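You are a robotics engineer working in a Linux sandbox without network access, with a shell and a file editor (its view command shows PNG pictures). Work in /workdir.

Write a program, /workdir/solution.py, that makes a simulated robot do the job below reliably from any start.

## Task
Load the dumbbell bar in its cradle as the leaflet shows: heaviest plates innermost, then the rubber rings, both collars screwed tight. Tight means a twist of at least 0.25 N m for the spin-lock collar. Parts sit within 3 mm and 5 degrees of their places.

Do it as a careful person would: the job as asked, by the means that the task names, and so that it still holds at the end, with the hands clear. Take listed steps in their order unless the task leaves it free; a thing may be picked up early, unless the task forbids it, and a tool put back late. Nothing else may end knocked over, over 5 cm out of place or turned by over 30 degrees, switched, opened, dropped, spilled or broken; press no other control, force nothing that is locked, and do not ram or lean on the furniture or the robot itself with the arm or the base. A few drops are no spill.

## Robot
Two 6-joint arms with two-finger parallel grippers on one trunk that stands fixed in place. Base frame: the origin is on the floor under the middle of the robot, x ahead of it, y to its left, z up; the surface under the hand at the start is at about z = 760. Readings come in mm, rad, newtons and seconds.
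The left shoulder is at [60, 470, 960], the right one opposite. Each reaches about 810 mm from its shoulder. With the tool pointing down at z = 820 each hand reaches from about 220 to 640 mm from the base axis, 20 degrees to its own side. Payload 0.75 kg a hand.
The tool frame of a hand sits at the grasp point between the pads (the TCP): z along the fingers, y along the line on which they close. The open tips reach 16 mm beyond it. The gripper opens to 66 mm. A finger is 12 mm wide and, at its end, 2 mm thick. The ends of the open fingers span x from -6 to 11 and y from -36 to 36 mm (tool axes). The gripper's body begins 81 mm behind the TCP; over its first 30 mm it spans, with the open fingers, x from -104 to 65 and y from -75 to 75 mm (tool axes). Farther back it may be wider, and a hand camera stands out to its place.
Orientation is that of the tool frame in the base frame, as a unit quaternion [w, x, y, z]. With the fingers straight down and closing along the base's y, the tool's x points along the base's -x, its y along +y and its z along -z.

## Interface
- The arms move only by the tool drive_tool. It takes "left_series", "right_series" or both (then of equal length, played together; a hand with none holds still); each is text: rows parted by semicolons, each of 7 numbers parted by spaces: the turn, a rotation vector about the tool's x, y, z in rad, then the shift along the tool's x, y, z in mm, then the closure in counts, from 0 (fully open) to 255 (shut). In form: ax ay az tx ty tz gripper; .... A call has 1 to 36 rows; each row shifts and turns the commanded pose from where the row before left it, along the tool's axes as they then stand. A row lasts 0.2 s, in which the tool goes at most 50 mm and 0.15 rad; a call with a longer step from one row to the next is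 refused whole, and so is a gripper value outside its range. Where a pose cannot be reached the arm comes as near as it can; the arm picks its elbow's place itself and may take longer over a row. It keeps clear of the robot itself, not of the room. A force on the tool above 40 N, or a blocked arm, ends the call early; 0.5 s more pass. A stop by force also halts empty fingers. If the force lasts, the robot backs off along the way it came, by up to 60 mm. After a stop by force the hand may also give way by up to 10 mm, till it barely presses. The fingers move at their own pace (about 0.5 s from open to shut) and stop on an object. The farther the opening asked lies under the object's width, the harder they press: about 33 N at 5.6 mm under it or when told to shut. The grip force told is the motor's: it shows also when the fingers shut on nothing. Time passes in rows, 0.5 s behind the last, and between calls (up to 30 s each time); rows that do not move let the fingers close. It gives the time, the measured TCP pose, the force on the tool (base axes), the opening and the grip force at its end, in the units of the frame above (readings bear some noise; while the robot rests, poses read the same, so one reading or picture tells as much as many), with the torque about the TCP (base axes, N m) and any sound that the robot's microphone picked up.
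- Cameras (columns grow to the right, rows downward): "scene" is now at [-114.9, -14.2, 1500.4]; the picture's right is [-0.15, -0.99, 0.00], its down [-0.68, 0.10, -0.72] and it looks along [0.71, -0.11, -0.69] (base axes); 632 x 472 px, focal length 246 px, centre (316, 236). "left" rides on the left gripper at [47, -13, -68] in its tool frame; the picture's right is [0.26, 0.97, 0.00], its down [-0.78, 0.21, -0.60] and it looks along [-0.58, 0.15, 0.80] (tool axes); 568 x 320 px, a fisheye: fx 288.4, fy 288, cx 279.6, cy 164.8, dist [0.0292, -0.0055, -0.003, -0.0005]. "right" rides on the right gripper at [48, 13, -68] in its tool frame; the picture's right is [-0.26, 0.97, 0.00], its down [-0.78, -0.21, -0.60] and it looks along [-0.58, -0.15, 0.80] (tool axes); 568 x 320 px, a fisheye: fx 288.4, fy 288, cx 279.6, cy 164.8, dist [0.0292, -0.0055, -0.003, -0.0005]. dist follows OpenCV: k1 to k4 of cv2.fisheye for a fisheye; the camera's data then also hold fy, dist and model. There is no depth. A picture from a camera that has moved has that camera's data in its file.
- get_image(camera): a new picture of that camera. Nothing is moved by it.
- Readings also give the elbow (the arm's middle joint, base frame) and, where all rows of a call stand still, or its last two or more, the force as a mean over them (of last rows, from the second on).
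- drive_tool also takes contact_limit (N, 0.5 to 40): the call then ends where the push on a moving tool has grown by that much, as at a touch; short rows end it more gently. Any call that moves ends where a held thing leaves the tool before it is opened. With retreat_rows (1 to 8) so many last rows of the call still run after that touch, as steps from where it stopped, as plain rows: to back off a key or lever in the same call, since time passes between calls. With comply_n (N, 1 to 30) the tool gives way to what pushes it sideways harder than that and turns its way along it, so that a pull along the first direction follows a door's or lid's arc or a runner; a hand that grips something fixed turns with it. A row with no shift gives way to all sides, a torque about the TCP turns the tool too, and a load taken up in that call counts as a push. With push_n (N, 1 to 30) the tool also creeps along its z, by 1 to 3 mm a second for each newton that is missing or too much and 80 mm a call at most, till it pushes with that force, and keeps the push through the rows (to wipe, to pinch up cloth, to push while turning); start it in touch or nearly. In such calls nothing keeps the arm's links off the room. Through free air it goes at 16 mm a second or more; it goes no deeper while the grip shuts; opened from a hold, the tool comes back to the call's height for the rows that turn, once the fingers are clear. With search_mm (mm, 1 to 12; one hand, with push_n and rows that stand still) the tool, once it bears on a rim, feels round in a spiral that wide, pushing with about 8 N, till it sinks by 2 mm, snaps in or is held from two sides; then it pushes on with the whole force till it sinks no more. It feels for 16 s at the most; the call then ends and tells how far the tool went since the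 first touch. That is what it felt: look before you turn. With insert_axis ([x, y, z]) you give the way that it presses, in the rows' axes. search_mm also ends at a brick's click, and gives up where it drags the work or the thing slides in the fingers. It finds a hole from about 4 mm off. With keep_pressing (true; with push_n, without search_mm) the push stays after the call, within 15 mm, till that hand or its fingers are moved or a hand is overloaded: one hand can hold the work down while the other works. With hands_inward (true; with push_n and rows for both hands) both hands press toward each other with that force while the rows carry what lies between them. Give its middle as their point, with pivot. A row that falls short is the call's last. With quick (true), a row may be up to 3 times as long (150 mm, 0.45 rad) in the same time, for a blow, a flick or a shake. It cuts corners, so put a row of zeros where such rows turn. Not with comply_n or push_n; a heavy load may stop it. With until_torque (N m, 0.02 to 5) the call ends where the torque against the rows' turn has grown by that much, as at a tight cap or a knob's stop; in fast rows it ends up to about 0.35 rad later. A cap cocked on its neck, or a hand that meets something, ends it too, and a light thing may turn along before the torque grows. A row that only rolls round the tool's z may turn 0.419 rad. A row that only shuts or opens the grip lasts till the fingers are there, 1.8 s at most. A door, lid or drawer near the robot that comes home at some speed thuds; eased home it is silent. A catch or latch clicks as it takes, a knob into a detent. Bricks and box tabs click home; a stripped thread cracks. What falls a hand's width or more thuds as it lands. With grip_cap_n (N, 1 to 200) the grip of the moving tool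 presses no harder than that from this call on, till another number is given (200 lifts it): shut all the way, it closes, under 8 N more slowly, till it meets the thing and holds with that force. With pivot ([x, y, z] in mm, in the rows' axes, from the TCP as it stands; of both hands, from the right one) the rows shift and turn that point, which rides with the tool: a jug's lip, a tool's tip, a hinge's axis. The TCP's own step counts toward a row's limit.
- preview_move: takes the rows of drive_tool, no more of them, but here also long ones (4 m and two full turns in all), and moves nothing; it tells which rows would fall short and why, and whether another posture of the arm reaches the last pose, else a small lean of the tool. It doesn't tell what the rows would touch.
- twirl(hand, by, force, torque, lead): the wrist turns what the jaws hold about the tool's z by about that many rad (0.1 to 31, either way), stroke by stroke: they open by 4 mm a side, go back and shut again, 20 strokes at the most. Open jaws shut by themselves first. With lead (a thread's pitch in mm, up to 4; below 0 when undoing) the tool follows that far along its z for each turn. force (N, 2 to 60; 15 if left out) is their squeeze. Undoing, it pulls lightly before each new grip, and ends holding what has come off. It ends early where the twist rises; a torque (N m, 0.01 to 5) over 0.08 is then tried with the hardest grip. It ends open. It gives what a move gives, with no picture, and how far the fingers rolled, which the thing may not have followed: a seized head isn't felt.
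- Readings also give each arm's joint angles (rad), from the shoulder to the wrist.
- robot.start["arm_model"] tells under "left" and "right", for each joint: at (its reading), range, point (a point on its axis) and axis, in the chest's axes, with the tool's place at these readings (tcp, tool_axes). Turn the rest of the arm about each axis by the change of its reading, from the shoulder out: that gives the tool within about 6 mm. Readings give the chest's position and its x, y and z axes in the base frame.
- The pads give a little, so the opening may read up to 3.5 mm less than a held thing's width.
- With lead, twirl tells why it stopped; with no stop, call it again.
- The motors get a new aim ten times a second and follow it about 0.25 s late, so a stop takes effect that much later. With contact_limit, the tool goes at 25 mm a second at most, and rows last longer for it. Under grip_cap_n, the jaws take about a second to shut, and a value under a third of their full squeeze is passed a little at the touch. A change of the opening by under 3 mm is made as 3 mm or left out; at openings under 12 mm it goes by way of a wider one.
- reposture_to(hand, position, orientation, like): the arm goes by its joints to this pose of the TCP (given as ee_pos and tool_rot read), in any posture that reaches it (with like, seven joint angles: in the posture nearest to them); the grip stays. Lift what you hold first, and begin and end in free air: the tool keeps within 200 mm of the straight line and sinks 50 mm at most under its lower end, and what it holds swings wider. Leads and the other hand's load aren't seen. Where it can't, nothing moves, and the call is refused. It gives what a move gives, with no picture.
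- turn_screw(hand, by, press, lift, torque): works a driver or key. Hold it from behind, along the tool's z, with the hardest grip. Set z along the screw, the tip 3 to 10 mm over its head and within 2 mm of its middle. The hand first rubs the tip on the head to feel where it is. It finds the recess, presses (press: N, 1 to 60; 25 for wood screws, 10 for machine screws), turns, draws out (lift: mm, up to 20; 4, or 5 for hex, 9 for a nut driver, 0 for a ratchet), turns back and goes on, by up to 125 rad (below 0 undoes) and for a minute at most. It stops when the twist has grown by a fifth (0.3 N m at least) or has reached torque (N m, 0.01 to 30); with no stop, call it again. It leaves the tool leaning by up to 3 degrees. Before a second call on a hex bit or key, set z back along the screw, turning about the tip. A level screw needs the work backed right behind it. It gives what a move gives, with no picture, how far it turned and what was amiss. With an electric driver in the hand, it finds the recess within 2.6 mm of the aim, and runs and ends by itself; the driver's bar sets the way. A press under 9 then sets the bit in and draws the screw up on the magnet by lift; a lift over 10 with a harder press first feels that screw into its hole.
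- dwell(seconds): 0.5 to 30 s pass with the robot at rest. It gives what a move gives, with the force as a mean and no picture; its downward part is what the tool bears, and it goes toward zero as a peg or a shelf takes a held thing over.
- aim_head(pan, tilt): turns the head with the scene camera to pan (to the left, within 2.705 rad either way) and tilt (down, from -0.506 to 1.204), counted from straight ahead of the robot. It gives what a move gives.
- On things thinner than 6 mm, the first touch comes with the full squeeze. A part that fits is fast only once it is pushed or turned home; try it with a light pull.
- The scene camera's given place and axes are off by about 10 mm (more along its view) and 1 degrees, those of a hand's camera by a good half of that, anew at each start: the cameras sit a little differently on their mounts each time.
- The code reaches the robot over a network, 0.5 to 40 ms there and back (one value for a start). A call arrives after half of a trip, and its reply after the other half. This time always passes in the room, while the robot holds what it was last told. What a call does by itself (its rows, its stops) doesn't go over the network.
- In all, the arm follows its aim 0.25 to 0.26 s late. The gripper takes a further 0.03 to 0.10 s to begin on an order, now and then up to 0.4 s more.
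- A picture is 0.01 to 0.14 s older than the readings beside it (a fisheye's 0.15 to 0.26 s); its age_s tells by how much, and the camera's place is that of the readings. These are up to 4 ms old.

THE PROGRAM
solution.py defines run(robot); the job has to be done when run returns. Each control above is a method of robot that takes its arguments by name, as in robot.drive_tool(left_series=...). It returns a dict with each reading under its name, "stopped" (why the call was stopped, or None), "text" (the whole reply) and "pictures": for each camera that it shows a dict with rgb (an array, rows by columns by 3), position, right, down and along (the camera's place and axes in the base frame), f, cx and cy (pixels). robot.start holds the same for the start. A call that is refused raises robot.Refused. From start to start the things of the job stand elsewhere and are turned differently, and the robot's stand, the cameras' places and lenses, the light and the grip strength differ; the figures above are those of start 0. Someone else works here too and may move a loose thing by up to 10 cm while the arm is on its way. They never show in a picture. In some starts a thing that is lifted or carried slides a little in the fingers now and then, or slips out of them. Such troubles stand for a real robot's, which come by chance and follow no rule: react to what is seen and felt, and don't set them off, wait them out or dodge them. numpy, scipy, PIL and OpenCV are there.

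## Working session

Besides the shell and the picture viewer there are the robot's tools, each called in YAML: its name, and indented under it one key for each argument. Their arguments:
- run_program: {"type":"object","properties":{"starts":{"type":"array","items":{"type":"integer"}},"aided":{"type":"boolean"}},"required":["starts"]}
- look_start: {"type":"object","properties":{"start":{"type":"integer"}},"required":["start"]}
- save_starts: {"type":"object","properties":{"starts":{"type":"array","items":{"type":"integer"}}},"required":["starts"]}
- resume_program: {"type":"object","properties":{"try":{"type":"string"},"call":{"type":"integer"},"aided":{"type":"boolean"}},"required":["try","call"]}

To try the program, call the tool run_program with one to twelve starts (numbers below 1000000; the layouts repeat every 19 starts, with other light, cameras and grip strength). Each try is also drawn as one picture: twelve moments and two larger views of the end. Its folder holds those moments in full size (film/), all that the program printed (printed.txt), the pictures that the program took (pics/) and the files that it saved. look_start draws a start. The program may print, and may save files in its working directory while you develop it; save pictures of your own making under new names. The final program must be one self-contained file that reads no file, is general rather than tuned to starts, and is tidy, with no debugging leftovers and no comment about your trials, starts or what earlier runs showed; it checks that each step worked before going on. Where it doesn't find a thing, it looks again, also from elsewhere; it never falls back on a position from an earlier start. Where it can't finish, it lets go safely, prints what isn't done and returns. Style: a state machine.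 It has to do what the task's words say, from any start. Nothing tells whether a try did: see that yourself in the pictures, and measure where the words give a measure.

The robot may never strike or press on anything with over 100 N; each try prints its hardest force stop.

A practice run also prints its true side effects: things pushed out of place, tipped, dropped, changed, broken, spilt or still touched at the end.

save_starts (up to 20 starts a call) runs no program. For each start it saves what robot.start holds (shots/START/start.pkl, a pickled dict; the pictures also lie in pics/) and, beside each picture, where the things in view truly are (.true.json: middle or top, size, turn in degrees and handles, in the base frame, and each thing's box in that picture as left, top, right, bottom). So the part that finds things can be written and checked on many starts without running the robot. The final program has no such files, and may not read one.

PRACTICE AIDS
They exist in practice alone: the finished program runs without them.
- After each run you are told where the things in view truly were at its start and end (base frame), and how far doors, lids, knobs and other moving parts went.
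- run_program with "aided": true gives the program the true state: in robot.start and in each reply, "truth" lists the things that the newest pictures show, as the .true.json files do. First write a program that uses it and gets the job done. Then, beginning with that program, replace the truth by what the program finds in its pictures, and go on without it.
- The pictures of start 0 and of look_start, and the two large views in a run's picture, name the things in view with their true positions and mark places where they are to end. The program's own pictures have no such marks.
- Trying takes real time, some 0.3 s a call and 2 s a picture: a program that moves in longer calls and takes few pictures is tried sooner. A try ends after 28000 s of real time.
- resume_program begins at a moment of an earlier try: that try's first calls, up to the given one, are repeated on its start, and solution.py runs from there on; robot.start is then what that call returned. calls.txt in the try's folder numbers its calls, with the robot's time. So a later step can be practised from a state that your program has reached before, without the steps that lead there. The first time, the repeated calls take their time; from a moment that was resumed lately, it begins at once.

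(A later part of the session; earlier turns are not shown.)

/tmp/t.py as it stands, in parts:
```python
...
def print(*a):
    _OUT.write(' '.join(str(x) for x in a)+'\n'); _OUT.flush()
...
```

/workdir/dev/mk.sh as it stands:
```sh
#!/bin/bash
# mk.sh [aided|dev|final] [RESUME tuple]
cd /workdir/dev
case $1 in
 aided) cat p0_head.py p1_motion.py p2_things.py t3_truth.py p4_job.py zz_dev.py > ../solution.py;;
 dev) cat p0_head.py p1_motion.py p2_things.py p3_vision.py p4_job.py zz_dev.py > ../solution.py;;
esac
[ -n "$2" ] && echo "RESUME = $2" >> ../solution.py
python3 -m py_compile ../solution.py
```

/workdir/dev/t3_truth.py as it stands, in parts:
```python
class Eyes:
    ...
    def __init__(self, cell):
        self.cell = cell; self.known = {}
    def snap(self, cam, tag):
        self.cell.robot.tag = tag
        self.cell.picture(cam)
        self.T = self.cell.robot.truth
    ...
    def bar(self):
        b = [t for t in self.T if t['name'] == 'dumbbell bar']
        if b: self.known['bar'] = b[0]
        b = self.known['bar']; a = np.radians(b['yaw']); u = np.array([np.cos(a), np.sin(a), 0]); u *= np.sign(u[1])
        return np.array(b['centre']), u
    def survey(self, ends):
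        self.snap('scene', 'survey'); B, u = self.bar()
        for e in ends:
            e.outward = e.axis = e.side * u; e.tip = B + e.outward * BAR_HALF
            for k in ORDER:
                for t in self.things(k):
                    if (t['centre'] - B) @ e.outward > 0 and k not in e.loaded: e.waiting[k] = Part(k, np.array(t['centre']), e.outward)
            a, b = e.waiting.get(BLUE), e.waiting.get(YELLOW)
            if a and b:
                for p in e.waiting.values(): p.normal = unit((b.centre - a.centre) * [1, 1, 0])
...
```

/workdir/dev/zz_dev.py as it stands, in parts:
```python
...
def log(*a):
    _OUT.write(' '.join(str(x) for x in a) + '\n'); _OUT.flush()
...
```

```bash
cd /workdir; cat runs/011*/calls.txt; cat runs/011*/pics/021_scene.json; python - <<'E'
import pickle
L=pickle.load(open('runs/011_start0/log.pkl','rb'))
print(L[-1]['rep']['text'], L[-1]['rep']['taken'])
print(L[1]['rep']['text'])
E
```

```text
1 0.8 s reposture_to
2 2.9 s drive_tool
3 3.7 s reposture_to
4 6.0 s drive_tool
5 7.1 s aim_head
6 8.8 s drive_tool
7 8.9 s get_image
8 10.4 s drive_tool
9 10.4 s get_image
10 11.9 s drive_tool
11 11.9 s get_image
12 13.5 s drive_tool
13 13.5 s get_image
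14 15.9 s drive_tool
15 15.9 s get_image
16 17.4 s drive_tool
17 17.4 s get_image
18 17.5 s get_image
{"position": [-122.1, -0.2, 1488.3], "right": [-0.0019, -1.0, 0.0], "down": [-0.7826, 0.0015, -0.6225], "along": [0.6225, -0.0012, -0.7826], "f": 245.5, "cx": 316.0, "cy": 236.0, "age_s": 0.024}taken 
time_s: 2.9
left_ee_pos: [298.3, 398.7, 1056.7]
left_tool_rot: [-0.005, 0.002, 1.0, 0.001]
left_ft_force: [5.7, -2.1, 3.9]
left_moment: [0.11, 0.12, -0.01]
left_grip_width: 65.9
left_gripper_force: 0.1
left_joint angles: [0.29, -0.358, 0.0, 1.946, 0.002, 1.564, 0.284]
left_elbow: [12.9, 483.9, 1262.0]
right_ee_pos: [329.9, -124.9, 1054.3]
right_tool_rot: [-0.003, -0.002, 1.0, -0.007]
right_ft_force: [-0.1, 0.5, 0.1]
right_moment: [0.06, -0.05, -0.01]
right_grip_width: 65.9
right_gripper_force: 0.1
right_joint angles: [0.908, 0.288, 0.0, 1.206, -0.002, 1.663, 0.904]
right_elbow: [147.1, -358.0, 1230.9]
left joints allow a turn about the tool's z of: [3.316, -2.793]
chest position: [0.1, 0.1, 960.0]
chest axes: [[1.0, 0.0, 0.0], [0.0, 1.0, 0.0], [0.0, 0.0, 1.0]]
head pan, tilt: [-0.152, 0.763]
```

View /workdir/runs/011_start0/pics/021_scene.png

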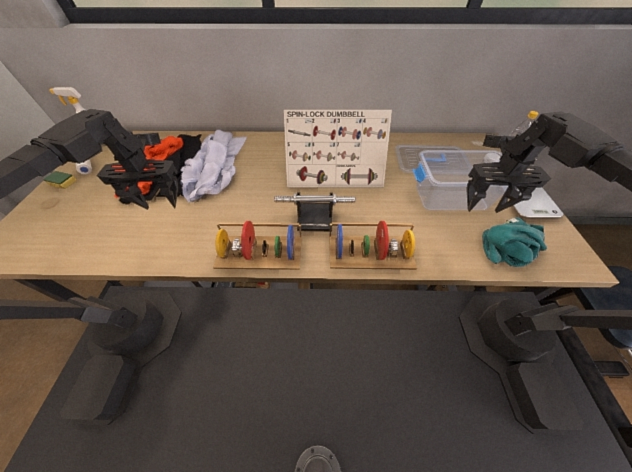

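```bash
cd /workdir; python - <<'E'
s=open('dev/t3_truth.py').read()
s=s.replace("self.cell = cell; self.known = {}","self.cell = cell; self.known = {'bar': [t for t in cell.reply['truth'] if t['name'] == 'dumbbell bar'][0]} if any(t['name'] == 'dumbbell bar' for t in cell.reply['truth']) else {}")
s=s.replace("self.snap('scene', 'survey'); B, u = self.bar()","""self.snap('scene', 'survey')
        if 'bar' not in self.known:
            c = np.mean([t['centre'] for t in self.T if t['name'] == 'plate holder'], 0); self.known['bar'] = dict(centre=[c[0] + 170, c[1], 850], yaw=-90)
        B, u = self.bar()""")
open('dev/t3_truth.py','w').write(s)
E
dev/mk.sh aided
```

```text
(no output)
```

run_program:
  starts: [0]
  aided: true

```text
start 0: the program ran to its end; ended at 460 s after 460 calls; force stops 0; side effects: db yellow right is still touched; picture: runs/012_start0/film.png
truly, at the start (base frame, mm): change plate middle [348.0, 327.0, 815.0], turned 88.0 degrees; change plate middle [348.0, 235.0, 833.0], turned 87.0 degrees; rubber ring middle [349.0, 189.0, 794.0], turned 88.0 degrees; change plate middle [349.0, 143.0, 803.0], turned 88.0 degrees; change plate middle [349.0, 97.0, 825.0], turned 87.0 degrees; change plate middle [355.0, -65.0, 825.0], turned 172.0 degrees; rubber ring middle [355.0, -111.0, 794.0], turned 172.0 degrees; change plate middle [355.0, -157.0, 803.0], turned 172.0 degrees; change plate middle [355.0, -203.0, 833.0], turned 170.0 degrees; change plate middle [355.0, -295.0, 815.0], turned 172.0 degrees; spin-lock collar middle [348.0, 281.0, 796.0], turned -89.0 degrees; spin-lock collar middle [355.0, -249.0, 796.0], turned -91.0 degrees; plate holder middle [358.0, -180.0, 797.0], turned -90.0 degrees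; dumbbell bar middle [525.0, 20.0, 850.0], turned -90.0 degrees; plate holder middle [352.0, 212.0, 797.0], turned -90.0 degrees; loading cradle middle [525.0, 20.0, 812.0], turned -90.0 degrees
truly, at the end (base frame, mm): change plate middle [522.0, 131.0, 849.0], turned -176.0 degrees; change plate middle [523.0, 110.0, 849.0], turned 62.0 degrees; rubber ring middle [348.0, 189.0, 794.0], turned 173.0 degrees; change plate middle [349.0, 143.0, 804.0], turned -180.0 degrees; change plate middle [522.0, 120.0, 849.0], turned 17.0 degrees; change plate middle [531.0, -73.0, 849.0], turned -19.0 degrees; rubber ring middle [355.0, -111.0, 794.0], turned 125.0 degrees; change plate middle [355.0, -157.0, 804.0], turned 178.0 degrees; change plate middle [531.0, -62.0, 849.0], turned -178.0 degrees; change plate middle [535.0, -131.0, 849.0], turned 5.0 degrees; spin-lock collar middle [347.0, 281.0, 796.0], turned -89.0 degrees; spin-lock collar middle [355.0, -249.0, 796.0], turned -91.0 degrees; dumbbell bar middle [527.0, 18.0, 850.0], turned -87.0 degrees; loading cradle middle [527.0, 19.0, 812.0], turned -88.0 degrees; plate holder middle [358.0, -180.0, 797.0], turned -90.0 degrees; dumbbell leaflet middle [788.0, -64.0, 893.0], turned -89.0 degrees
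truly, parts that move: table box left latch turns from 0 (shut) to 150 (open) degrees: 148 at the start, 148 to 148 on the way, 148 at the end
EXC <run_path>.Trouble: not entered
```

```bash
cd /workdir; cut -c1-215 runs/012*/out.txt | head -150
```

```text
== call 0 t=0 real=0 wake None None
== call 17 t=17 real=16 survey None None
== call 18 t=17 real=16 choose None None
== call 18 t=17 real=16 find left 1 kg plate
== call 20 t=19 real=18 grasp left 1 kg plate
   closed 10.4 32.8 | part [348, 237, 833] y104 t93 bar [525, 20, 850] y-90 t0 cradle [525, 20, 812] y-90 t0 holder [351, 212, 797] y-90 t0
== call 33 t=32 real=31 lift left 1 kg plate
   lifted 10.1 | part [346, 238, 863] y72 t91 bar [525, 20, 850] y-90 t0 cradle [525, 20, 812] y-90 t0 holder [351, 212, 797] y-90 t0
   lifted 10.1 | part [346, 237, 933] y73 t91 bar [525, 20, 850] y-90 t0 cradle [525, 20, 812] y-90 t0 holder [351, 212, 797] y-90 t0
== call 36 t=36 real=38 carry left 1 kg plate
== call 38 t=40 real=44 aim left 1 kg plate
   aimed 20.0 [0.6 0.2 0.2] [ 0.6 -0.1  0.1] spot [13.7  2.3 39.6] fr [ 1.  12.4  7.3 10.   2.6  7.9] bias [ -0.9 -10.3  -4.2  11.3   0.8   3.9]
   aimed 9.0 [ 2.4 -1.5  3.1] [ 0.1 -0.2 -0. ] spot [13.7  3.1 38.6] fr [ 1.  12.4  8.   4.   4.6  1.6] bias [ -0.9 -10.4   4.7  -0.4  -3.2   3.7]
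   aimed 4.0 [-0.2  1.4 -1.7] [0.7 0.1 0.1] spot [13.4  2.5 39. ] fr [ 1.  16.4  5.1  2.4  1.6  1.6] bias [  3.1 -10.4  -3.9  -1.6   2.    5.2]
== call 60 t=57 real=69 thread left 1 kg plate
      slide f=0.0 step=3.0 cov=0.1/75.0 off=[-0.8 -0.  -1.8] F=[-5.5, 4.7, -9.4] | part [524, 177, 848] y113 t92 bar [525, 20, 850] y-90 t0 cradle [525, 20, 812] y-90 t0 holder [351, 212, 797] y-90 t0
      slide f=1.0 step=1.9 cov=5.5/75.0 off=[-3.6  0.  -1.2] F=[-6.3, 5.5, -7.9] | part [521, 172, 848] y110 t92 bar [525, 20, 850] y-90 t0 cradle [525, 20, 812] y-90 t0 holder [351, 212, 797] y-90 t0
      slide f=0.0 step=6.0 cov=10.0/75.0 off=[ 0.3  0.  -0.8] F=[-5.8, 7.5, -7.8] | part [525, 167, 849] y113 t93 bar [525, 20, 850] y-90 t0 cradle [525, 20, 812] y-90 t0 holder [351, 212, 797] y-90 t0
      slide f=0.0 step=5.8 cov=14.6/75.0 off=[ 0.7  0.  -0.5] F=[-7.2, 7.3, -8.0] | part [525, 163, 849] y116 t92 bar [525, 20, 850] y-90 t0 cradle [525, 20, 812] y-90 t0 holder [351, 212, 797] y-90 t0
      slide f=0.0 step=5.9 cov=18.9/75.0 off=[ 0.2  0.  -0.2] F=[-6.5, 7.3, -7.8] | part [525, 159, 849] y118 t92 bar [525, 20, 850] y-90 t0 cradle [525, 20, 812] y-90 t0 holder [351, 212, 797] y-90 t0
      slide f=0.0 step=5.6 cov=22.3/75.0 off=[ 0.6  0.  -0.7] F=[-7.0, 7.4, -7.6] | part [525, 155, 849] y117 t92 bar [525, 20, 850] y-90 t0 cradle [525, 20, 812] y-90 t0 holder [351, 212, 797] y-90 t0
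      slide f=0.0 step=4.4 cov=25.0/75.0 off=[ 0.2  0.  -0.5] F=[-6.1, 8.1, -8.7] | part [525, 152, 849] y116 t92 bar [525, 20, 850] y-90 t0 cradle [525, 20, 812] y-90 t0 holder [351, 212, 797] y-90 t0
      slide f=0.0 step=3.5 cov=26.2/75.0 off=[ 0.2  0.  -0.4] F=[-5.4, 8.2, -7.7] | part [525, 151, 849] y116 t92 bar [525, 20, 850] y-90 t0 cradle [525, 20, 812] y-90 t0 holder [351, 212, 797] y-90 t0
      slide f=1.0 step=1.6 cov=27.7/75.0 off=[ 0.   0.  -0.2] F=[-4.8, 7.0, -7.8] | part [525, 150, 849] y110 t92 bar [525, 20, 850] y-90 t0 cradle [525, 20, 812] y-90 t0 holder [351, 212, 797] y-90 t0
      slide f=1.0 step=1.9 cov=28.2/75.0 off=[-0.   0.  -0.1] F=[-5.1, 6.9, -8.2] | part [524, 149, 849] y109 t93 bar [525, 20, 850] y-90 t0 cradle [525, 20, 812] y-90 t0 holder [351, 212, 797] y-90 t0
      slide f=2.0 step=0.7 cov=30.6/75.0 off=[-0.8  0.   0.4] F=[-5.1, 6.5, -8.3] | part [524, 147, 850] y110 t93 bar [525, 20, 850] y-90 t0 cradle [525, 20, 812] y-90 t0 holder [351, 212, 797] y-90 t0
      slide f=2.0 step=3.1 cov=36.9/75.0 off=[-1.8  0.   0.3] F=[-5.4, 8.6, -8.3] | part [523, 140, 850] y110 t93 bar [525, 20, 850] y-90 t0 cradle [525, 20, 812] y-90 t0 holder [351, 212, 797] y-90 t0
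      slide f=1.0 step=6.0 cov=45.1/75.0 off=[-1.3  0.   0.1] F=[-7.2, 8.3, -7.5] | part [523, 132, 850] y112 t93 bar [525, 20, 850] y-90 t0 cradle [525, 20, 812] y-90 t0 holder [351, 212, 797] y-90 t0
      slide f=0.0 step=6.0 cov=49.8/75.0 off=[-0.4  0.  -0.4] F=[-7.4, 9.0, -8.1] | part [524, 127, 849] y109 t92 bar [525, 20, 850] y-90 t0 cradle [525, 20, 812] y-90 t0 holder [351, 212, 797] y-90 t0
      slide f=0.0 step=6.0 cov=54.7/75.0 off=[-0.6  0.  -0.5] F=[-6.8, 8.4, -8.4] | part [524, 122, 849] y112 t92 bar [525, 20, 850] y-90 t0 cradle [525, 20, 812] y-90 t0 holder [351, 212, 797] y-90 t0
      slide f=0.0 step=6.0 cov=59.6/75.0 off=[-0.6  0.  -0.3] F=[-6.7, 8.1, -8.6] | part [524, 117, 849] y112 t92 bar [525, 20, 850] y-90 t0 cradle [525, 20, 812] y-90 t0 holder [351, 212, 797] y-90 t0
      slide f=0.0 step=6.0 cov=65.3/75.0 off=[-0.6  0.  -0.4] F=[-8.6, 8.6, -7.6] | part [524, 112, 849] y112 t92 bar [525, 20, 850] y-90 t0 cradle [525, 20, 812] y-90 t0 holder [351, 212, 797] y-90 t0
      slide f=0.0 step=6.0 cov=70.5/75.0 off=[-0.2  0.  -0.2] F=[-8.2, 9.1, -8.4] | part [524, 107, 849] y112 t92 bar [525, 20, 850] y-90 t0 cradle [525, 20, 812] y-90 t0 holder [351, 212, 797] y-90 t0
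      slide f=0.0 step=6.0 cov=74.5/75.0 off=[-0.3  0.  -0.3] F=[-8.3, 9.6, -9.9] | part [524, 103, 849] y111 t92 bar [525, 20, 850] y-90 t0 cradle [525, 20, 812] y-90 t0 holder [351, 212, 797] y-90 t0
      slide f=0.0 step=5.3 cov=74.6/75.0 off=[-0.2  0.  -0.3] F=[-8.2, 9.5, -8.3] | part [524, 103, 849] y111 t92 bar [525, 20, 850] y-90 t0 cradle [525, 20, 812] y-90 t0 holder [351, 212, 797] y-90 t0
== call 80 t=76 real=100 release left 1 kg plate
   released | part [524, 103, 849] y17 t90 bar [525, 20, 850] y-90 t0 cradle [525, 20, 812] y-90 t0 holder [351, 212, 797] y-90 t0
   withdrawn | part [524, 103, 849] y138 t90 bar [525, 20, 850] y-90 t0 cradle [525, 20, 812] y-90 t0 holder [351, 212, 797] y-90 t0
   stack left {'1 kg plate': np.float64(83.0)}
== call 86 t=82 real=107 push left 1 kg plate
   stack left {'1 kg plate': np.float64(83.0)}
   stack left {'1 kg plate': np.float64(83.0)}
      slide f=0.0 step=3.0 cov=0.8/17.0 off=[ 0.3  0.  -0.5] F=[-8.1, 3.4, 1.4] | part [524, 103, 849] y138 t90 bar [525, 20, 850] y-90 t0 cradle [525, 20, 812] y-90 t0 holder [351, 212, 797] y-90 t0
      slide f=0.0 step=2.9 cov=3.6/17.0 off=[0.9 0.  0. ] F=[-8.2, 3.7, 2.7] | part [524, 103, 849] y138 t90 bar [525, 20, 850] y-90 t0 cradle [525, 20, 812] y-90 t0 holder [351, 212, 797] y-90 t0
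      slide f=0.0 step=3.6 cov=5.5/17.0 off=[ 1.  0. -0.] F=[-9.2, 5.5, 2.0] | part [524, 103, 849] y136 t90 bar [525, 20, 850] y-90 t0 cradle [525, 20, 812] y-90 t0 holder [351, 212, 797] y-90 t0
      slide f=0.0 step=2.5 cov=5.5/17.0 off=[ 1.5  0.  -0.2] F=[-8.6, 5.3, 0.9] | part [524, 103, 849] y136 t90 bar [525, 20, 850] y-90 t0 cradle [525, 20, 812] y-90 t0 holder [351, 212, 797] y-90 t0
      slide f=1.0 step=0.5 cov=5.8/17.0 off=[ 1.9  0.  -0.3] F=[-4.4, 3.2, 1.7] | part [524, 103, 849] y135 t90 bar [525, 20, 850] y-90 t0 cradle [525, 20, 812] y-90 t0 holder [351, 212, 797] y-90 t0
      slide f=2.0 step=0.5 cov=6.6/17.0 off=[ 1.9  0.  -0.1] F=[-6.0, 5.2, 1.5] | part [524, 103, 849] y47 t90 bar [525, 20, 850] y-90 t0 cradle [525, 20, 812] y-90 t0 holder [351, 212, 797] y-90 t0
      slide f=3.0 step=1.0 cov=8.6/17.0 off=[ 0.8  0.  -0.1] F=[-3.0, 5.8, 0.5] | part [524, 101, 849] y-1 t90 bar [525, 20, 850] y-89 t0 cradle [525, 20, 812] y-90 t0 holder [351, 212, 797] y-90 t0
      slide f=3.0 step=2.6 cov=8.5/17.0 off=[ 1.9  0.  -0.1] F=[-8.0, 9.0, 0.7] | part [524, 101, 849] y-1 t90 bar [525, 20, 850] y-89 t0 cradle [525, 20, 812] y-90 t0 holder [351, 212, 797] y-90 t0
      slide f=4.0 step=0.5 cov=8.7/17.0 off=[ 1.7  0.  -1.1] F=[-8.5, 10.2, 1.7] | part [524, 101, 849] y0 t90 bar [525, 20, 850] y-89 t0 cradle [525, 20, 812] y-90 t0 holder [351, 212, 797] y-90 t0
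      slide f=5.0 step=0.5 cov=8.8/17.0 off=[ 1.2  0.  -1. ] F=[-7.2, 11.3, 0.5] | part [524, 101, 849] y2 t90 bar [525, 20, 850] y-89 t0 cradle [525, 20, 812] y-90 t0 holder [351, 212, 797] y-90 t0
      slide f=6.0 step=0.5 cov=8.8/17.0 off=[ 1.5  0.  -1. ] F=[-1.6, 10.3, 1.1] | part [524, 101, 849] y3 t90 bar [525, 20, 850] y-89 t0 cradle [525, 20, 812] y-90 t0 holder [351, 212, 797] y-90 t0
   stack left {'1 kg plate': np.float64(81.0)}
   stack left {'1 kg plate': np.float64(80.0)}
== call 109 t=108 real=132 step_done left 1 kg plate
== call 111 t=111 real=135 choose left 1 kg plate
== call 111 t=111 real=135 find right 1 kg plate
== call 113 t=114 real=137 grasp right 1 kg plate
   closed 10.1 33.1 | part [355, -204, 833] y81 t91 bar [525, 20, 850] y-89 t0 cradle [525, 20, 812] y-90 t0 holder [358, -180, 797] y-90 t0
== call 121 t=122 real=146 lift right 1 kg plate
   lifted 10.1 | part [354, -205, 862] y84 t91 bar [525, 20, 850] y-89 t0 cradle [525, 20, 812] y-90 t0 holder [358, -180, 797] y-90 t0
   lifted 10.1 | part [353, -205, 932] y102 t91 bar [525, 20, 850] y-89 t0 cradle [525, 20, 812] y-90 t0 holder [358, -180, 797] y-90 t0
== call 124 t=125 real=153 carry right 1 kg plate
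== call 126 t=129 real=160 aim right 1 kg plate
   aimed 20.0 [ 0.  -2.  -0.6] [-0.5 -0.  -0.4] spot [15.  -2.3 40. ] fr [ 1.  10.6  6.5  6.5  5.   1.6] bias [ 2.1 -5.4 -5.  10.6 -4.1  5.5]
   aimed 9.0 [-0.3 -2.6 -1. ] [-0.6  0.4 -0.3] spot [15.2 -2.3 40.3] fr [ 1.  10.6  5.2  3.4  5.   1.6] bias [ 2.2 -5.6 -4.3 -1.  -8.7 11.1]
   aimed 4.0 [ 1.1 -0.1  1.1] [-0.3  0.1 -0.3] spot [14.2 -1.7 39.8] fr [ 1.  10.6  8.2  2.4  5.4  1.6] bias [-0.7 -5.7 -2.2 -0.3 -7.9  1.8]
== call 148 t=147 real=186 thread right 1 kg plate
      slide f=0.0 step=3.0 cov=1.1/75.0 off=[0.4 0.  0.7] F=[-6.7, -6.4, -8.1] | part [528, -136, 850] y52 t91 bar [525, 20, 850] y-89 t0 cradle [525, 20, 812] y-90 t0 holder [358, -180, 797] y-90 t0
      slide f=1.0 step=1.5 cov=6.4/75.0 off=[-2.3 -0.   0.8] F=[-5.4, -7.1, -9.4] | part [525, -131, 850] y55 t91 bar [525, 20, 850] y-89 t0 cradle [525, 20, 812] y-90 t0 holder [358, -180, 797] y-90 t0
      slide f=0.0 step=6.0 cov=11.9/75.0 off=[-0.4 -0.   0.3] F=[-8.1, -8.5, -8.7] | part [527, -126, 850] y56 t91 bar [525, 20, 850] y-89 t0 cradle [525, 20, 812] y-90 t0 holder [358, -180, 797] y-90 t0
      slide f=0.0 step=6.0 cov=17.1/75.0 off=[-0.4 -0.   0.5] F=[-8.7, -8.5, -9.1] | part [527, -120, 850] y56 t91 bar [525, 20, 850] y-89 t0 cradle [525, 20, 812] y-90 t0 holder [358, -180, 797] y-90 t0
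      slide f=0.0 step=6.0 cov=22.4/75.0 off=[-0.5 -0.   0.3] F=[-7.7, -8.7, -9.4] | part [527, -115, 850] y56 t91 bar [525, 20, 850] y-89 t0 cradle [525, 20, 812] y-90 t0 holder [358, -180, 797] y-90 t0
      slide f=0.0 step=6.0 cov=27.7/75.0 off=[0.2 0.  0.2] F=[-7.9, -8.1, -8.7] | part [527, -110, 850] y58 t91 bar [525, 20, 850] y-89 t0 cradle [525, 20, 812] y-90 t0 holder [358, -180, 797] y-90 t0
      slide f=0.0 step=6.0 cov=33.1/75.0 off=[ 0.1  0.  -0.1] F=[-8.3, -8.8, -9.8] | part [527, -104, 849] y60 t91 bar [525, 20, 850] y-89 t0 cradle [525, 20, 812] y-90 t0 holder [358, -180, 797] y-90 t0
      slide f=0.0 step=6.0 cov=38.7/75.0 off=[0.4 0.  0.5] F=[-8.5, -9.3, -8.7] | part [527, -99, 850] y62 t91 bar [525, 20, 850] y-89 t0 cradle [525, 20, 812] y-90 t0 holder [358, -180, 797] y-90 t0
      slide f=0.0 step=6.0 cov=44.3/75.0 off=[0.5 0.  0.6] F=[-9.4, -9.3, -9.6] | part [527, -93, 850] y65 t91 bar [525, 20, 850] y-89 t0 cradle [525, 20, 812] y-90 t0 holder [358, -180, 797] y-90 t0
      slide f=0.0 step=6.0 cov=50.5/75.0 off=[0.3 0.  0.6] F=[-8.6, -10.6, -9.4] | part [527, -87, 850] y68 t91 bar [525, 20, 850] y-89 t0 cradle [525, 20, 812] y-90 t0 holder [358, -180, 797] y-90 t0
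      slide f=0.0 step=6.0 cov=56.1/75.0 off=[0.4 0.  0.4] F=[-8.3, -9.6, -9.4] | part [527, -81, 850] y67 t91 bar [525, 20, 850] y-89 t0 cradle [525, 20, 812] y-90 t0 holder [358, -180, 797] y-90 t0
      slide f=0.0 step=6.0 cov=61.2/75.0 off=[0.4 0.  0.2] F=[-8.4, -10.6, -9.3] | part [527, -76, 849] y69 t91 bar [525, 20, 850] y-89 t0 cradle [525, 20, 812] y-90 t0 holder [358, -180, 797] y-90 t0
      slide f=0.0 step=6.0 cov=66.7/75.0 off=[0.3 0.  0.3] F=[-9.3, -9.6, -8.9] | part [527, -70, 849] y70 t91 bar [525, 20, 850] y-89 t0 cradle [525, 20, 812] y-90 t0 holder [358, -180, 797] y-90 t0
      slide f=0.0 step=6.0 cov=71.0/75.0 off=[0.4 0.  0.7] F=[-8.5, -11.7, -9.1] | part [527, -66, 850] y71 t91 bar [525, 20, 850] y-89 t0 cradle [525, 20, 812] y-90 t0 holder [358, -180, 797] y-90 t0
      slide f=0.0 step=5.6 cov=74.2/75.0 off=[0.7 0.  0.6] F=[-9.4, -11.6, -9.4] | part [527, -63, 850] y73 t91 bar [525, 20, 850] y-89 t0 cradle [525, 20, 812] y-90 t0 holder [358, -180, 797] y-90 t0
      slide f=0.0 step=4.2 cov=74.4/75.0 off=[0.7 0.  0.6] F=[-9.2, -9.8, -8.6] | part [527, -63, 850] y74 t91 bar [525, 20, 850] y-89 t0 cradle [525, 20, 812] y-90 t0 holder [358, -180, 797] y-90 t0
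      slide f=1.0 step=0.5 cov=76.5/75.0 off=[0.7 0.  0.4] F=[-2.6, -2.6, -8.9] | part [527, -61, 849] y75 t91 bar [525, 20, 850] y-89 t0 cradle [525, 20, 812] y-90 t0 holder [358, -180, 797] y-90 t0
== call 165 t=163 real=214 release right 1 kg plate
   released | part [526, -61, 849] y0 t90 bar [525, 20, 850] y-89 t0 cradle [525, 20, 812] y-90 t0 holder [358, -180, 797] y-90 t0
   withdrawn | part [526, -61, 849] y13 t90 bar [525, 20, 850] y-89 t0 cradle [525, 20, 812] y-90 t0 holder [358, -180, 797] y-90 t0
   stack right {'1 kg plate': np.float64(81.0)}
== call 171 t=169 real=222 step_done right 1 kg plate
== call 173 t=172 real=224 choose right 1 kg plate
== call 173 t=172 real=224 find left 0.75 kg plate
== call 175 t=175 real=227 grasp left 0.75 kg plate
   closed 10.1 33.4 | part [349, 98, 825] y91 t92 bar [525, 20, 850] y-89 t0 cradle [525, 20, 812] y-90 t0 holder [351, 212, 797] y-90 t0
== call 184 t=184 real=237 lift left 0.75 kg plate
   lifted 10.1 | part [349, 99, 853] y99 t92 bar [525, 20, 850] y-89 t0 cradle [525, 20, 812] y-90 t0 holder [351, 212, 797] y-90 t0
   lifted 10.1 | part [348, 98, 924] y93 t92 bar [525, 20, 850] y-89 t0 cradle [525, 20, 812] y-90 t0 holder [351, 212, 797] y-90 t0
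== call 187 t=187 real=243 carry left 0.75 kg plate
== call 190 t=193 real=250 aim left 0.75 kg plate
   aimed 20.0 [0.6 0.2 0.8] [ 0.3 -0.3 -0.3] spot [15.6  2.4 34.1] fr [ 1.  18.2  7.1  2.4  1.6  1.6] bias [ -1.  -17.1  -5.6   2.1   1.1   0. ]
   aimed 9.0 [ 0.5 -0.2  0.1] [ 0.2  0.1 -0. ] spot [15.1  2.2 34.2] fr [ 1.  18.5  7.5  2.9  5.1  4.4] bias [  0.8 -18.4  -5.3  -1.3   5.    0.7]
   aimed 4.0 [ 0.3  0.5 -0.1] [ 0.4  0.2 -0.3] spot [15.7  2.5 33.9] fr [ 1.  18.5  8.8  5.3  5.6  1.6] bias [  4.8 -19.6  -1.   -7.8   2.9   5.9]
== call 209 t=208 real=273 thread left 0.75 kg plate
      slide f=0.0 step=3.0 cov=2.5/40.0 off=[-0.5 -0.   0.4] F=[-6.2, 6.5, -5.6] | part [522, 175, 851] y94 t93 bar [525, 20, 850] y-89 t0 cradle [525, 20, 812] y-90 t0 holder [351, 212, 797] y-90 t0
      slide f=0.0 step=4.0 cov=6.4/40.0 off=[-1.5 -0.  -0.4] F=[-6.4, 6.8, -6.7] | part [521, 171, 850] y91 t93 bar [525, 20, 850] y-89 t0 cradle [525, 20, 812] y-90 t0 holder [351, 212, 797] y-90 t0
      slide f=0.0 step=5.0 cov=9.1/40.0 off=[-0.4 -0.   0. ] F=[-6.8, 6.3, -6.5] | part [522, 168, 850] y91 t92 bar [525, 20, 850] y-89 t0 cradle [525, 20, 812] y-90 t0 holder [351, 212, 797] y-90 t0
      slide f=0.0 step=3.5 cov=10.5/40.0 off=[-0.4 -0.  -0.3] F=[-6.3, 6.7, -6.9] | part [522, 167, 850] y91 t92 bar [525, 20, 850] y-89 t0 cradle [525, 20, 812] y-90 t0 holder [351, 212, 797] y-90 t0
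      slide f=1.0 step=1.8 cov=11.2/40.0 off=[-0.5 -0.  -0.3] F=[-4.1, 5.9, -7.6] | part [522, 166, 850] y90 t92 bar [525, 20, 850] y-89 t0 cradle [525, 20, 812] y-90 t0 holder [351, 212, 797] y-90 t0
      slide f=2.0 step=1.0 cov=12.3/40.0 off=[-0.4 -0.  -0.2] F=[-2.8, 5.3, -6.8] | part [522, 165, 850] y89 t93 bar [525, 20, 850] y-89 t0 cradle [525, 20, 812] y-90 t0 holder [351, 212, 797] y-90 t0
      slide f=2.0 step=1.4 cov=12.7/40.0 off=[-0.3 -0.  -0.1] F=[-4.8, 7.5, -6.6] | part [522, 164, 850] y88 t93 bar [525, 20, 850] y-89 t0 cradle [525, 20, 812] y-90 t0 holder [351, 212, 797] y-90 t0
      slide f=3.0 step=0.5 cov=13.2/40.0 off=[-0.5 -0.  -0.1] F=[-2.2, 7.8, -8.5] | part [522, 164, 850] y88 t93 bar [525, 20, 850] y-89 t0 cradle [525, 20, 812] y-90 t0 holder [351, 212, 797] y-90 t0
      slide f=4.0 step=0.7 cov=14.6/40.0 off=[-0.3 -0.   0. ] F=[-2.4, 8.9, -7.7] | part [522, 163, 850] y94 t93 bar [525, 20, 850] y-89 t0 cradle [525, 20, 812] y-90 t0 holder [351, 212, 797] y-90 t0
      slide f=4.0 step=1.8 cov=17.2/40.0 off=[-0.1 -0.   0. ] F=[-2.5, 8.0, -6.9] | part [523, 160, 850] y97 t93 bar [525, 20, 850] y-89 t0 cradle [525, 20, 812] y-90 t0 holder [351, 212, 797] y-90 t0
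      slide f=4.0 step=3.4 cov=22.6/40.0 off=[-0.4 -0.   0. ] F=[-3.4, 10.4, -8.1] | part [523, 155, 850] y104 t93 bar [525, 20, 850] y-89 t0 cradle [525, 20, 812] y-90 t0 holder [351, 212, 797] y-90 t0
      slide f=3.0 step=6.0 cov=29.1/40.0 off=[-0.6 -0.   0.1] F=[-3.9, 8.7, -7.7] | part [523, 148, 850] y107 t92 bar [525, 20, 850] y-89 t0 cradle [525, 20, 812] y-90 t0 holder [351, 212, 797] y-90 t0
      slide f=3.0 step=6.0 cov=36.0/40.0 off=[-0.7 -0.   0.1] F=[-4.8, 8.8, -6.9] | part [523, 141, 850] y111 t92 bar [525, 20, 850] y-89 t0 cradle [525, 20, 812] y-90 t0 holder [351, 212, 797] y-90 t0
      slide f=3.0 step=6.0 cov=41.4/40.0 off=[-0.8 -0.   0.3] F=[-4.4, 9.0, -7.4] | part [523, 136, 850] y114 t92 bar [525, 20, 850] y-89 t0 cradle [525, 20, 812] y-90 t0 holder [351, 212, 797] y-90 t0
== call 223 t=221 real=297 release left 0.75 kg plate
   released | part [523, 138, 849] y-148 t89 bar [525, 20, 850] y-89 t0 cradle [525, 20, 812] y-90 t0 holder [351, 212, 797] y-90 t0
   withdrawn | part [523, 138, 849] y-148 t89 bar [525, 20, 850] y-89 t0 cradle [525, 20, 812] y-90 t0 holder [351, 212, 797] y-90 t0
   stack left {'1 kg plate': np.float64(80.0), '0.75 kg plate': np.float64(118.0)}
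== call 229 t=226 real=304 push left 0.75 kg plate
   stack left {'1 kg plate': np.float64(80.0), '0.75 kg plate': np.float64(118.0)}
   stack left {'1 kg plate': np.float64(80.0), '0.75 kg plate': np.float64(118.0)}
      slide f=0.0 step=3.0 cov=1.4/42.0 off=[ 3.   0.1 -0. ] F=[-0.8, 0.5, 1.7] | part [523, 138, 849] y-148 t89 bar [525, 20, 850] y-89 t0 cradle [525, 20, 812] y-90 t0 holder [351, 212, 797] y-90 t0
      slide f=0.0 step=2.0 cov=1.9/42.0 off=[ 2.7  0.  -0.2] F=[-1.7, 1.2, 1.1] | part [523, 138, 849] y-148 t89 bar [525, 20, 850] y-89 t0 cradle [525, 20, 812] y-90 t0 holder [351, 212, 797] y-90 t0
      slide f=1.0 step=0.6 cov=6.1/42.0 off=[ 0.8  0.  -0.3] F=[-5.0, 1.6, 1.7] | part [523, 138, 849] y-147 t89 bar [525, 20, 850] y-89 t0 cradle [525, 20, 812] y-90 t0 holder [351, 212, 797] y-90 t0
      slide f=0.0 step=5.4 cov=6.3/42.0 off=[ 3.3  0.1 -1.9] F=[-8.9, 4.5, 1.6] | part [523, 138, 849] y-168 t90 bar [525, 20, 850] y-89 t0 cradle [525, 20, 812] y-90 t0 holder [351, 212, 797] y-90 t0
      slide f=1.0 step=0.5 cov=6.3/42.0 off=[ 3.3  0.1 -2. ] F=[-2.8, 3.4, 1.1] | part [523, 138, 849] y-168 t90 bar [525, 20, 850] y-89 t0 cradle [525, 20, 812] y-90 t0 holder [351, 212, 797] y-90 t0
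      slide f=2.0 step=0.5 cov=6.5/42.0 off=[ 3.2  0.1 -1.9] F=[1.4, 2.4, 0.3] | part [523, 138, 849] y-169 t90 bar [525, 20, 850] y-89 t0 cradle [525, 20, 812] y-90 t0 holder [351, 212, 797] y-90 t0
      slide f=3.0 step=0.5 cov=10.1/42.0 off=[ 0.3  0.  -1.8] F=[-2.9, 4.0, 0.8] | part [523, 134, 849] y-175 t90 bar [525, 20, 850] y-89 t0 cradle [525, 20, 812] y-90 t0 holder [351, 212, 797] y-90 t0
      slide f=2.0 step=4.6 cov=14.9/42.0 off=[ 1.3  0.  -0.2] F=[-9.3, 5.1, 0.9] | part [524, 129, 849] y161 t90 bar [525, 20, 850] y-89 t0 cradle [525, 20, 812] y-90 t0 holder [351, 212, 797] y-90 t0
      slide f=2.0 step=6.0 cov=21.3/42.0 off=[-0.4 -0.  -0.4] F=[-7.6, 6.0, 2.0] | part [524, 123, 849] y51 t91 bar [525, 20, 850] y-89 t0 cradle [525, 20, 812] y-90 t0 holder [351, 212, 797] y-90 t0
      slide f=2.0 step=6.0 cov=26.9/42.0 off=[-0.5 -0.  -0.3] F=[-8.5, 6.0, 1.6] | part [524, 117, 849] y22 t91 bar [525, 20, 850] y-89 t0 cradle [525, 20, 812] y-90 t0 holder [351, 212, 797] y-90 t0
      slide f=2.0 step=6.0 cov=32.2/42.0 off=[-0.1 -0.  -0.7] F=[-8.0, 6.6, 1.0] | part [524, 112, 849] y22 t91 bar [525, 20, 850] y-89 t0 cradle [525, 20, 812] y-90 t0 holder [351, 212, 797] y-90 t0
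      slide f=2.0 step=6.0 cov=33.6/42.0 off=[ 3.4  0.1 -0.8] F=[-6.6, 7.8, 1.5] | part [524, 110, 849] y11 t90 bar [525, 20, 850] y-89 t0 cradle [525, 20, 812] y-90 t0 holder [351, 212, 797] y-90 t0
      slide f=3.0 step=1.8 cov=33.4/42.0 off=[ 3.4  0.1 -1.9] F=[3.4, 3.9, 1.3] | part [524, 110, 849] y11 t90 bar [525, 20, 850] y-89 t0 cradle [525, 20, 812] y-90 t0 holder [351, 212, 797] y-90 t0
      slide f=4.0 step=0.5 cov=33.5/42.0 off=[ 2.8  0.  -2. ] F=[-0.8, 6.2, 0.2] | part [524, 110, 849] y11 t90 bar [525, 20, 850] y-89 t0 cradle [525, 20, 812] y-90 t0 holder [351, 212, 797] y-90 t0
      slide f=5.0 step=0.5 cov=33.7/42.0 off=[ 2.9  0.  -1.9] F=[0.6, 6.4, 0.2] | part [524, 110, 849] y11 t90 bar [525, 20, 850] y-89 t0 cradle [525, 20, 812] y-90 t0 holder [351, 212, 797] y-90 t0
      slide f=6.0 step=0.5 cov=33.6/42.0 off=[ 3.2  0.1 -2.4] F=[4.7, 5.4, 0.5] | part [524, 110, 849] y11 t90 bar [525, 20, 850] y-89 t0 cradle [525, 20, 812] y-90 t0 holder [351, 212, 797] y-90 t0
   stack left {'1 kg plate': np.float64(80.0), '0.75 kg plate': np.float64(90.0)}
   stack left {'1 kg plate': np.float64(80.0), '0.75 kg plate': np.float64(90.0)}
== call 255 t=254 real=342 step_done left 0.75 kg plate
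== call 257 t=258 real=345 choose left 0.75 kg plate
== call 257 t=258 real=345 find right 0.75 kg plate
== call 259 t=261 real=348 grasp right 0.75 kg plate
   closed 10.1 33.0 | part [354, -66, 825] y65 t92 bar [525, 20, 850] y-89 t0 cradle [525, 20, 812] y-90 t0 holder [358, -180, 797] y-90 t0
== call 267 t=270 real=356 lift right 0.75 kg plate
   lifted 10.1 | part [354, -66, 851] y58 t91 bar [525, 20, 850] y-89 t0 cradle [525, 20, 812] y-90 t0 holder [358, -180, 797] y-90 t0
```

```bash
cd /workdir; sed 's/ holder .*//; s/np.float64//g' runs/012*/out.txt | tail -n +151 | awk '/slide/{n++; if(n%3)next} {print}' | cut -c1-190 | tail -75
```

```text
== call 305 t=305 real=412 release right 0.75 kg plate
   released | part [527, -97, 849] y4 t90 bar [525, 20, 850] y-89 t0 cradle [525, 20, 812] y-90 t0
   withdrawn | part [527, -97, 849] y4 t90 bar [525, 20, 850] y-89 t0 cradle [525, 20, 812] y-90 t0
   stack right {'1 kg plate': (81.0), '0.75 kg plate': (117.0)}
== call 311 t=311 real=419 push right 0.75 kg plate
   stack right {'1 kg plate': (81.0), '0.75 kg plate': (117.0)}
   stack right {'1 kg plate': (81.0), '0.75 kg plate': (117.0)}
      slide f=0.0 step=3.0 cov=0.6/41.0 off=[ 0.7  0.  -0.8] F=[-5.6, -3.2, 1.7] | part [527, -97, 849] y5 t90 bar [525, 20, 850] y-89 t0 cradle [525, 20, 812] y-90 t0
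      slide f=0.0 step=5.0 cov=7.6/41.0 off=[ 1.1  0.  -1.5] F=[-11.2, -6.1, 1.2] | part [527, -97, 849] y-4 t90 bar [525, 20, 850] y-89 t0 cradle [525, 20, 812] y-90 t0
      slide f=2.0 step=2.2 cov=12.6/41.0 off=[ 0.9  0.  -0. ] F=[-8.9, -7.8, 0.3] | part [526, -92, 849] y161 t90 bar [525, 20, 850] y-89 t0 cradle [525, 20, 812] y-90 t0
      slide f=2.0 step=2.0 cov=15.7/41.0 off=[ 0.8  0.  -0. ] F=[-8.0, -5.5, 1.9] | part [526, -88, 849] y160 t90 bar [525, 20, 850] y-89 t0 cradle [525, 20, 812] y-90 t0
      slide f=2.0 step=6.0 cov=30.5/41.0 off=[-0.1 -0.   0.6] F=[-9.1, -7.0, 2.4] | part [526, -74, 849] y163 t90 bar [525, 20, 850] y-89 t0 cradle [525, 20, 812] y-90 t0
      slide f=3.0 step=0.5 cov=31.9/41.0 off=[ 4.3  0.1 -4.2] F=[4.1, -2.5, 0.4] | part [531, -72, 849] y-3 t90 bar [527, 19, 850] y-87 t22 cradle [527, 19, 812] y-88 t0
      slide f=6.0 step=0.5 cov=32.1/41.0 off=[ 3.   0.1 -4.2] F=[-3.6, -9.0, -0.6] | part [531, -72, 849] y-2 t90 bar [527, 19, 850] y-87 t22 cradle [527, 19, 812] y-88 t0
   stack right {'1 kg plate': (81.1), '0.75 kg plate': (91.1)}
   stack right {'1 kg plate': (81.1), '0.75 kg plate': (91.1)}
== call 341 t=343 real=465 step_done right 0.75 kg plate
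== call 343 t=346 real=468 choose right 0.75 kg plate
== call 343 t=346 real=468 find left 0.5 kg plate
== call 345 t=348 real=469 grasp left 0.5 kg plate
   closed 10.1 33.1 | part [348, 328, 816] y86 t91 bar [527, 19, 850] y-87 t22 cradle [527, 19, 812] y-88 t0
== call 351 t=354 real=476 lift left 0.5 kg plate
   lifted 10.1 | part [349, 328, 851] y86 t92 bar [527, 19, 850] y-87 t22 cradle [527, 19, 812] y-88 t0
   lifted 10.1 | part [349, 327, 921] y83 t92 bar [527, 19, 850] y-87 t22
== call 354 t=358 real=481 carry left 0.5 kg plate
== call 356 t=362 real=487 aim left 0.5 kg plate
   aimed 20.0 [0.  0.1 0.1] [0.4 0.  0.1] spot [ 9.9  3.1 33.7] fr [ 1.  18.5  8.5  4.8  5.6  1.6] bias [  2.  -20.8  -5.6   3.9  -4.4   1.1]
   aimed 9.0 [ 0.3  0.3 -0.1] [ 0.1  0.  -0.1] spot [ 9.9  3.2 33.8] fr [ 1.  18.5  8.5  4.9  5.6  5.8] bias [  2.6 -20.7  -5.6  -5.4  -3.1   5.3]
   aimed 4.0 [ 0.7 -0.3 -0.7] [-0.   0.   0.1] spot [ 9.7  3.1 33.8] fr [ 1.  17.   7.   3.   1.6  1.6] bias [ -1.3 -17.1 -12.5   1.8   2.5  -5.7]
== call 370 t=372 real=502 thread left 0.5 kg plate
      slide f=0.0 step=1.8 cov=4.3/33.0 off=[1.7 0.1 0.5] F=[-4.7, 5.9, -4.5] | part [521, 172, 850] y180 t92 bar [527, 19, 850] y-87 t22 cradle [527, 19, 812] y-88 t0
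      slide f=0.0 step=5.4 cov=15.6/33.0 off=[ 1.3  0.1 -0.3] F=[-6.8, 7.1, -3.8] | part [521, 160, 849] y180 t92 bar [527, 19, 850] y-87 t22 cradle [527, 19, 812] y-88 t0
      slide f=0.0 step=4.5 cov=25.2/33.0 off=[1.5 0.1 0.2] F=[-9.4, 8.6, -2.0] | part [522, 151, 850] y-180 t92 bar [527, 19, 850] y-87 t22 cradle [527, 19, 812] y-88 t0
      slide f=2.0 step=1.1 cov=27.0/33.0 off=[1.6 0.1 0.2] F=[-8.4, 10.6, -2.7] | part [522, 149, 850] y180 t92 bar [527, 19, 850] y-87 t23 cradle [527, 19, 812] y-88 t0
      slide f=5.0 step=0.5 cov=27.3/33.0 off=[1.8 0.1 0.2] F=[-8.9, 14.5, -2.5] | part [522, 149, 850] y180 t92 bar [527, 19, 850] y-87 t22 cradle [527, 19, 812] y-88 t0
== call 386 t=387 real=526 release left 0.5 kg plate
   released | part [521, 150, 849] y-177 t91 bar [527, 18, 850] y-87 t22 cradle [527, 19, 812] y-88 t0
   withdrawn | part [521, 150, 849] y-176 t90 bar [527, 18, 850] y-87 t22 cradle [527, 19, 812] y-88 t0
   stack left {'1 kg plate': (93.1), '0.75 kg plate': (107.1), '0.5 kg plate': (132.1)}
== call 392 t=392 real=535 push left 0.5 kg plate
   stack left {'1 kg plate': (93.1), '0.75 kg plate': (107.1), '0.5 kg plate': (132.1)}
   stack left {'1 kg plate': (93.1), '0.75 kg plate': (107.1), '0.5 kg plate': (132.1)}
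      slide f=0.0 step=4.3 cov=5.3/46.1 off=[-0.5 -0.  -0.1] F=[-7.0, 4.0, 1.9] | part [521, 150, 849] y-175 t90 bar [527, 18, 850] y-87 t22 cradle [527, 19, 812] y-88 t0
      slide f=2.0 step=0.5 cov=9.7/46.1 off=[-1.5 -0.1 -0.3] F=[-2.6, 2.4, 0.5] | part [521, 147, 849] y-171 t89 bar [527, 18, 850] y-87 t22 cradle [527, 19, 812] y-88 t0
      slide f=1.0 step=6.0 cov=20.8/46.1 off=[ 2.4  0.1 -0.9] F=[-8.8, 7.6, 2.3] | part [522, 135, 849] y-176 t91 bar [527, 18, 850] y-87 t22 cradle [527, 19, 812] y-88 t0
      slide f=4.0 step=0.5 cov=24.3/46.1 off=[0.9 0.  0. ] F=[1.4, 4.2, 0.7] | part [522, 132, 849] y-176 t91 bar [527, 18, 850] y-87 t22 cradle [527, 19, 812] y-88 t0
      slide f=5.0 step=0.5 cov=25.8/46.1 off=[-0.2 -0.  -1.7] F=[-3.1, 7.6, 0.2] | part [522, 130, 849] y-176 t91 bar [527, 18, 850] y-87 t22 cradle [527, 19, 812] y-88 t0
   stack left {'1 kg plate': (92.1), '0.75 kg plate': (102.1), '0.5 kg plate': (112.1)}
   stack left {'1 kg plate': (92.1), '0.75 kg plate': (102.1), '0.5 kg plate': (112.1)}
== call 418 t=419 real=586 step_done left 0.5 kg plate
== call 420 t=423 real=589 choose left 0.5 kg plate
== call 420 t=423 real=589 find right 0.5 kg plate
== call 422 t=425 real=591 grasp right 0.5 kg plate
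   closed 10.1 32.7 | part [355, -296, 816] y88 t92 bar [527, 18, 850] y-87 t22
== call 430 t=433 real=599 lift right 0.5 kg plate
   lifted 10.1 | part [355, -295, 846] y81 t92 bar [527, 18, 850] y-87 t22
   lifted 10.1 | part [354, -294, 916] y84 t92 bar [527, 18, 850] y-87 t22
== call 433 t=436 real=605 carry right 0.5 kg plate
== call 435 t=440 real=611 aim right 0.5 kg plate
   aimed 20.0 [ 1.6 -2.3  0.2] [-0.3 -0.3 -0.3] spot [10.2 -2.8 33.9] fr [ 1.  17.4  7.8  5.6  2.4  6. ] bias [ -0.5 -17.8  -8.3   7.3  -2.7   0.9]
   aimed 9.0 [ 0.2 -0.1 -0.2] [-0.2 -0.3  0.1] spot [10.7 -1.7 33.7] fr [ 1.  17.8  8.9  5.6  3.3  1.6] bias [ -3.2 -17.5  -7.4   9.4  -3.4  -4.7]
   aimed 4.0 [-0.5  0.2 -0.2] [-0.2  0.   0. ] spot [11.  -2.8 34.6] fr [ 1.  17.8 12.   2.7  3.3  4.4] bias [  0.4 -14.1 -11.9   6.7   2.4  -8.9]
== call 451 t=452 real=629 thread right 0.5 kg plate
      slide f=0.0 step=3.0 cov=3.4/33.0 off=[ 0.4  0.  -0. ] F=[-6.0, -6.5, -4.2] | part [535, -135, 850] y7 t91 bar [527, 18, 850] y-87 t22 cradle [527, 19, 812] y-88 t0
      slide f=1.0 step=0.5 cov=6.9/33.0 off=[ 0.4  0.  -1.3] F=[-2.7, -4.0, -1.9] | part [535, -131, 849] y5 t91 bar [527, 18, 850] y-87 t22 cradle [527, 19, 812] y-88 t0
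      slide f=4.0 step=0.5 cov=7.0/33.0 off=[ 0.7  0.  -1.4] F=[-4.9, -10.0, -0.4] | part [535, -131, 849] y5 t91 bar [527, 18, 850] y-87 t22 cradle [527, 19, 812] y-88 t0
Traceback (most recent call last):
  File "solution.py", line 692, in run
    job.state = job.advance() if hasattr(job, 'advance') else getattr(job, job.state)()
                                                              ~~~~~~~~~~~~~~~~~~~~~~~^^
  File "solution.py", line 534, in thread
    raise Trouble('not entered')
<run_path>.Trouble: not entered

== end call 460 real=647
```

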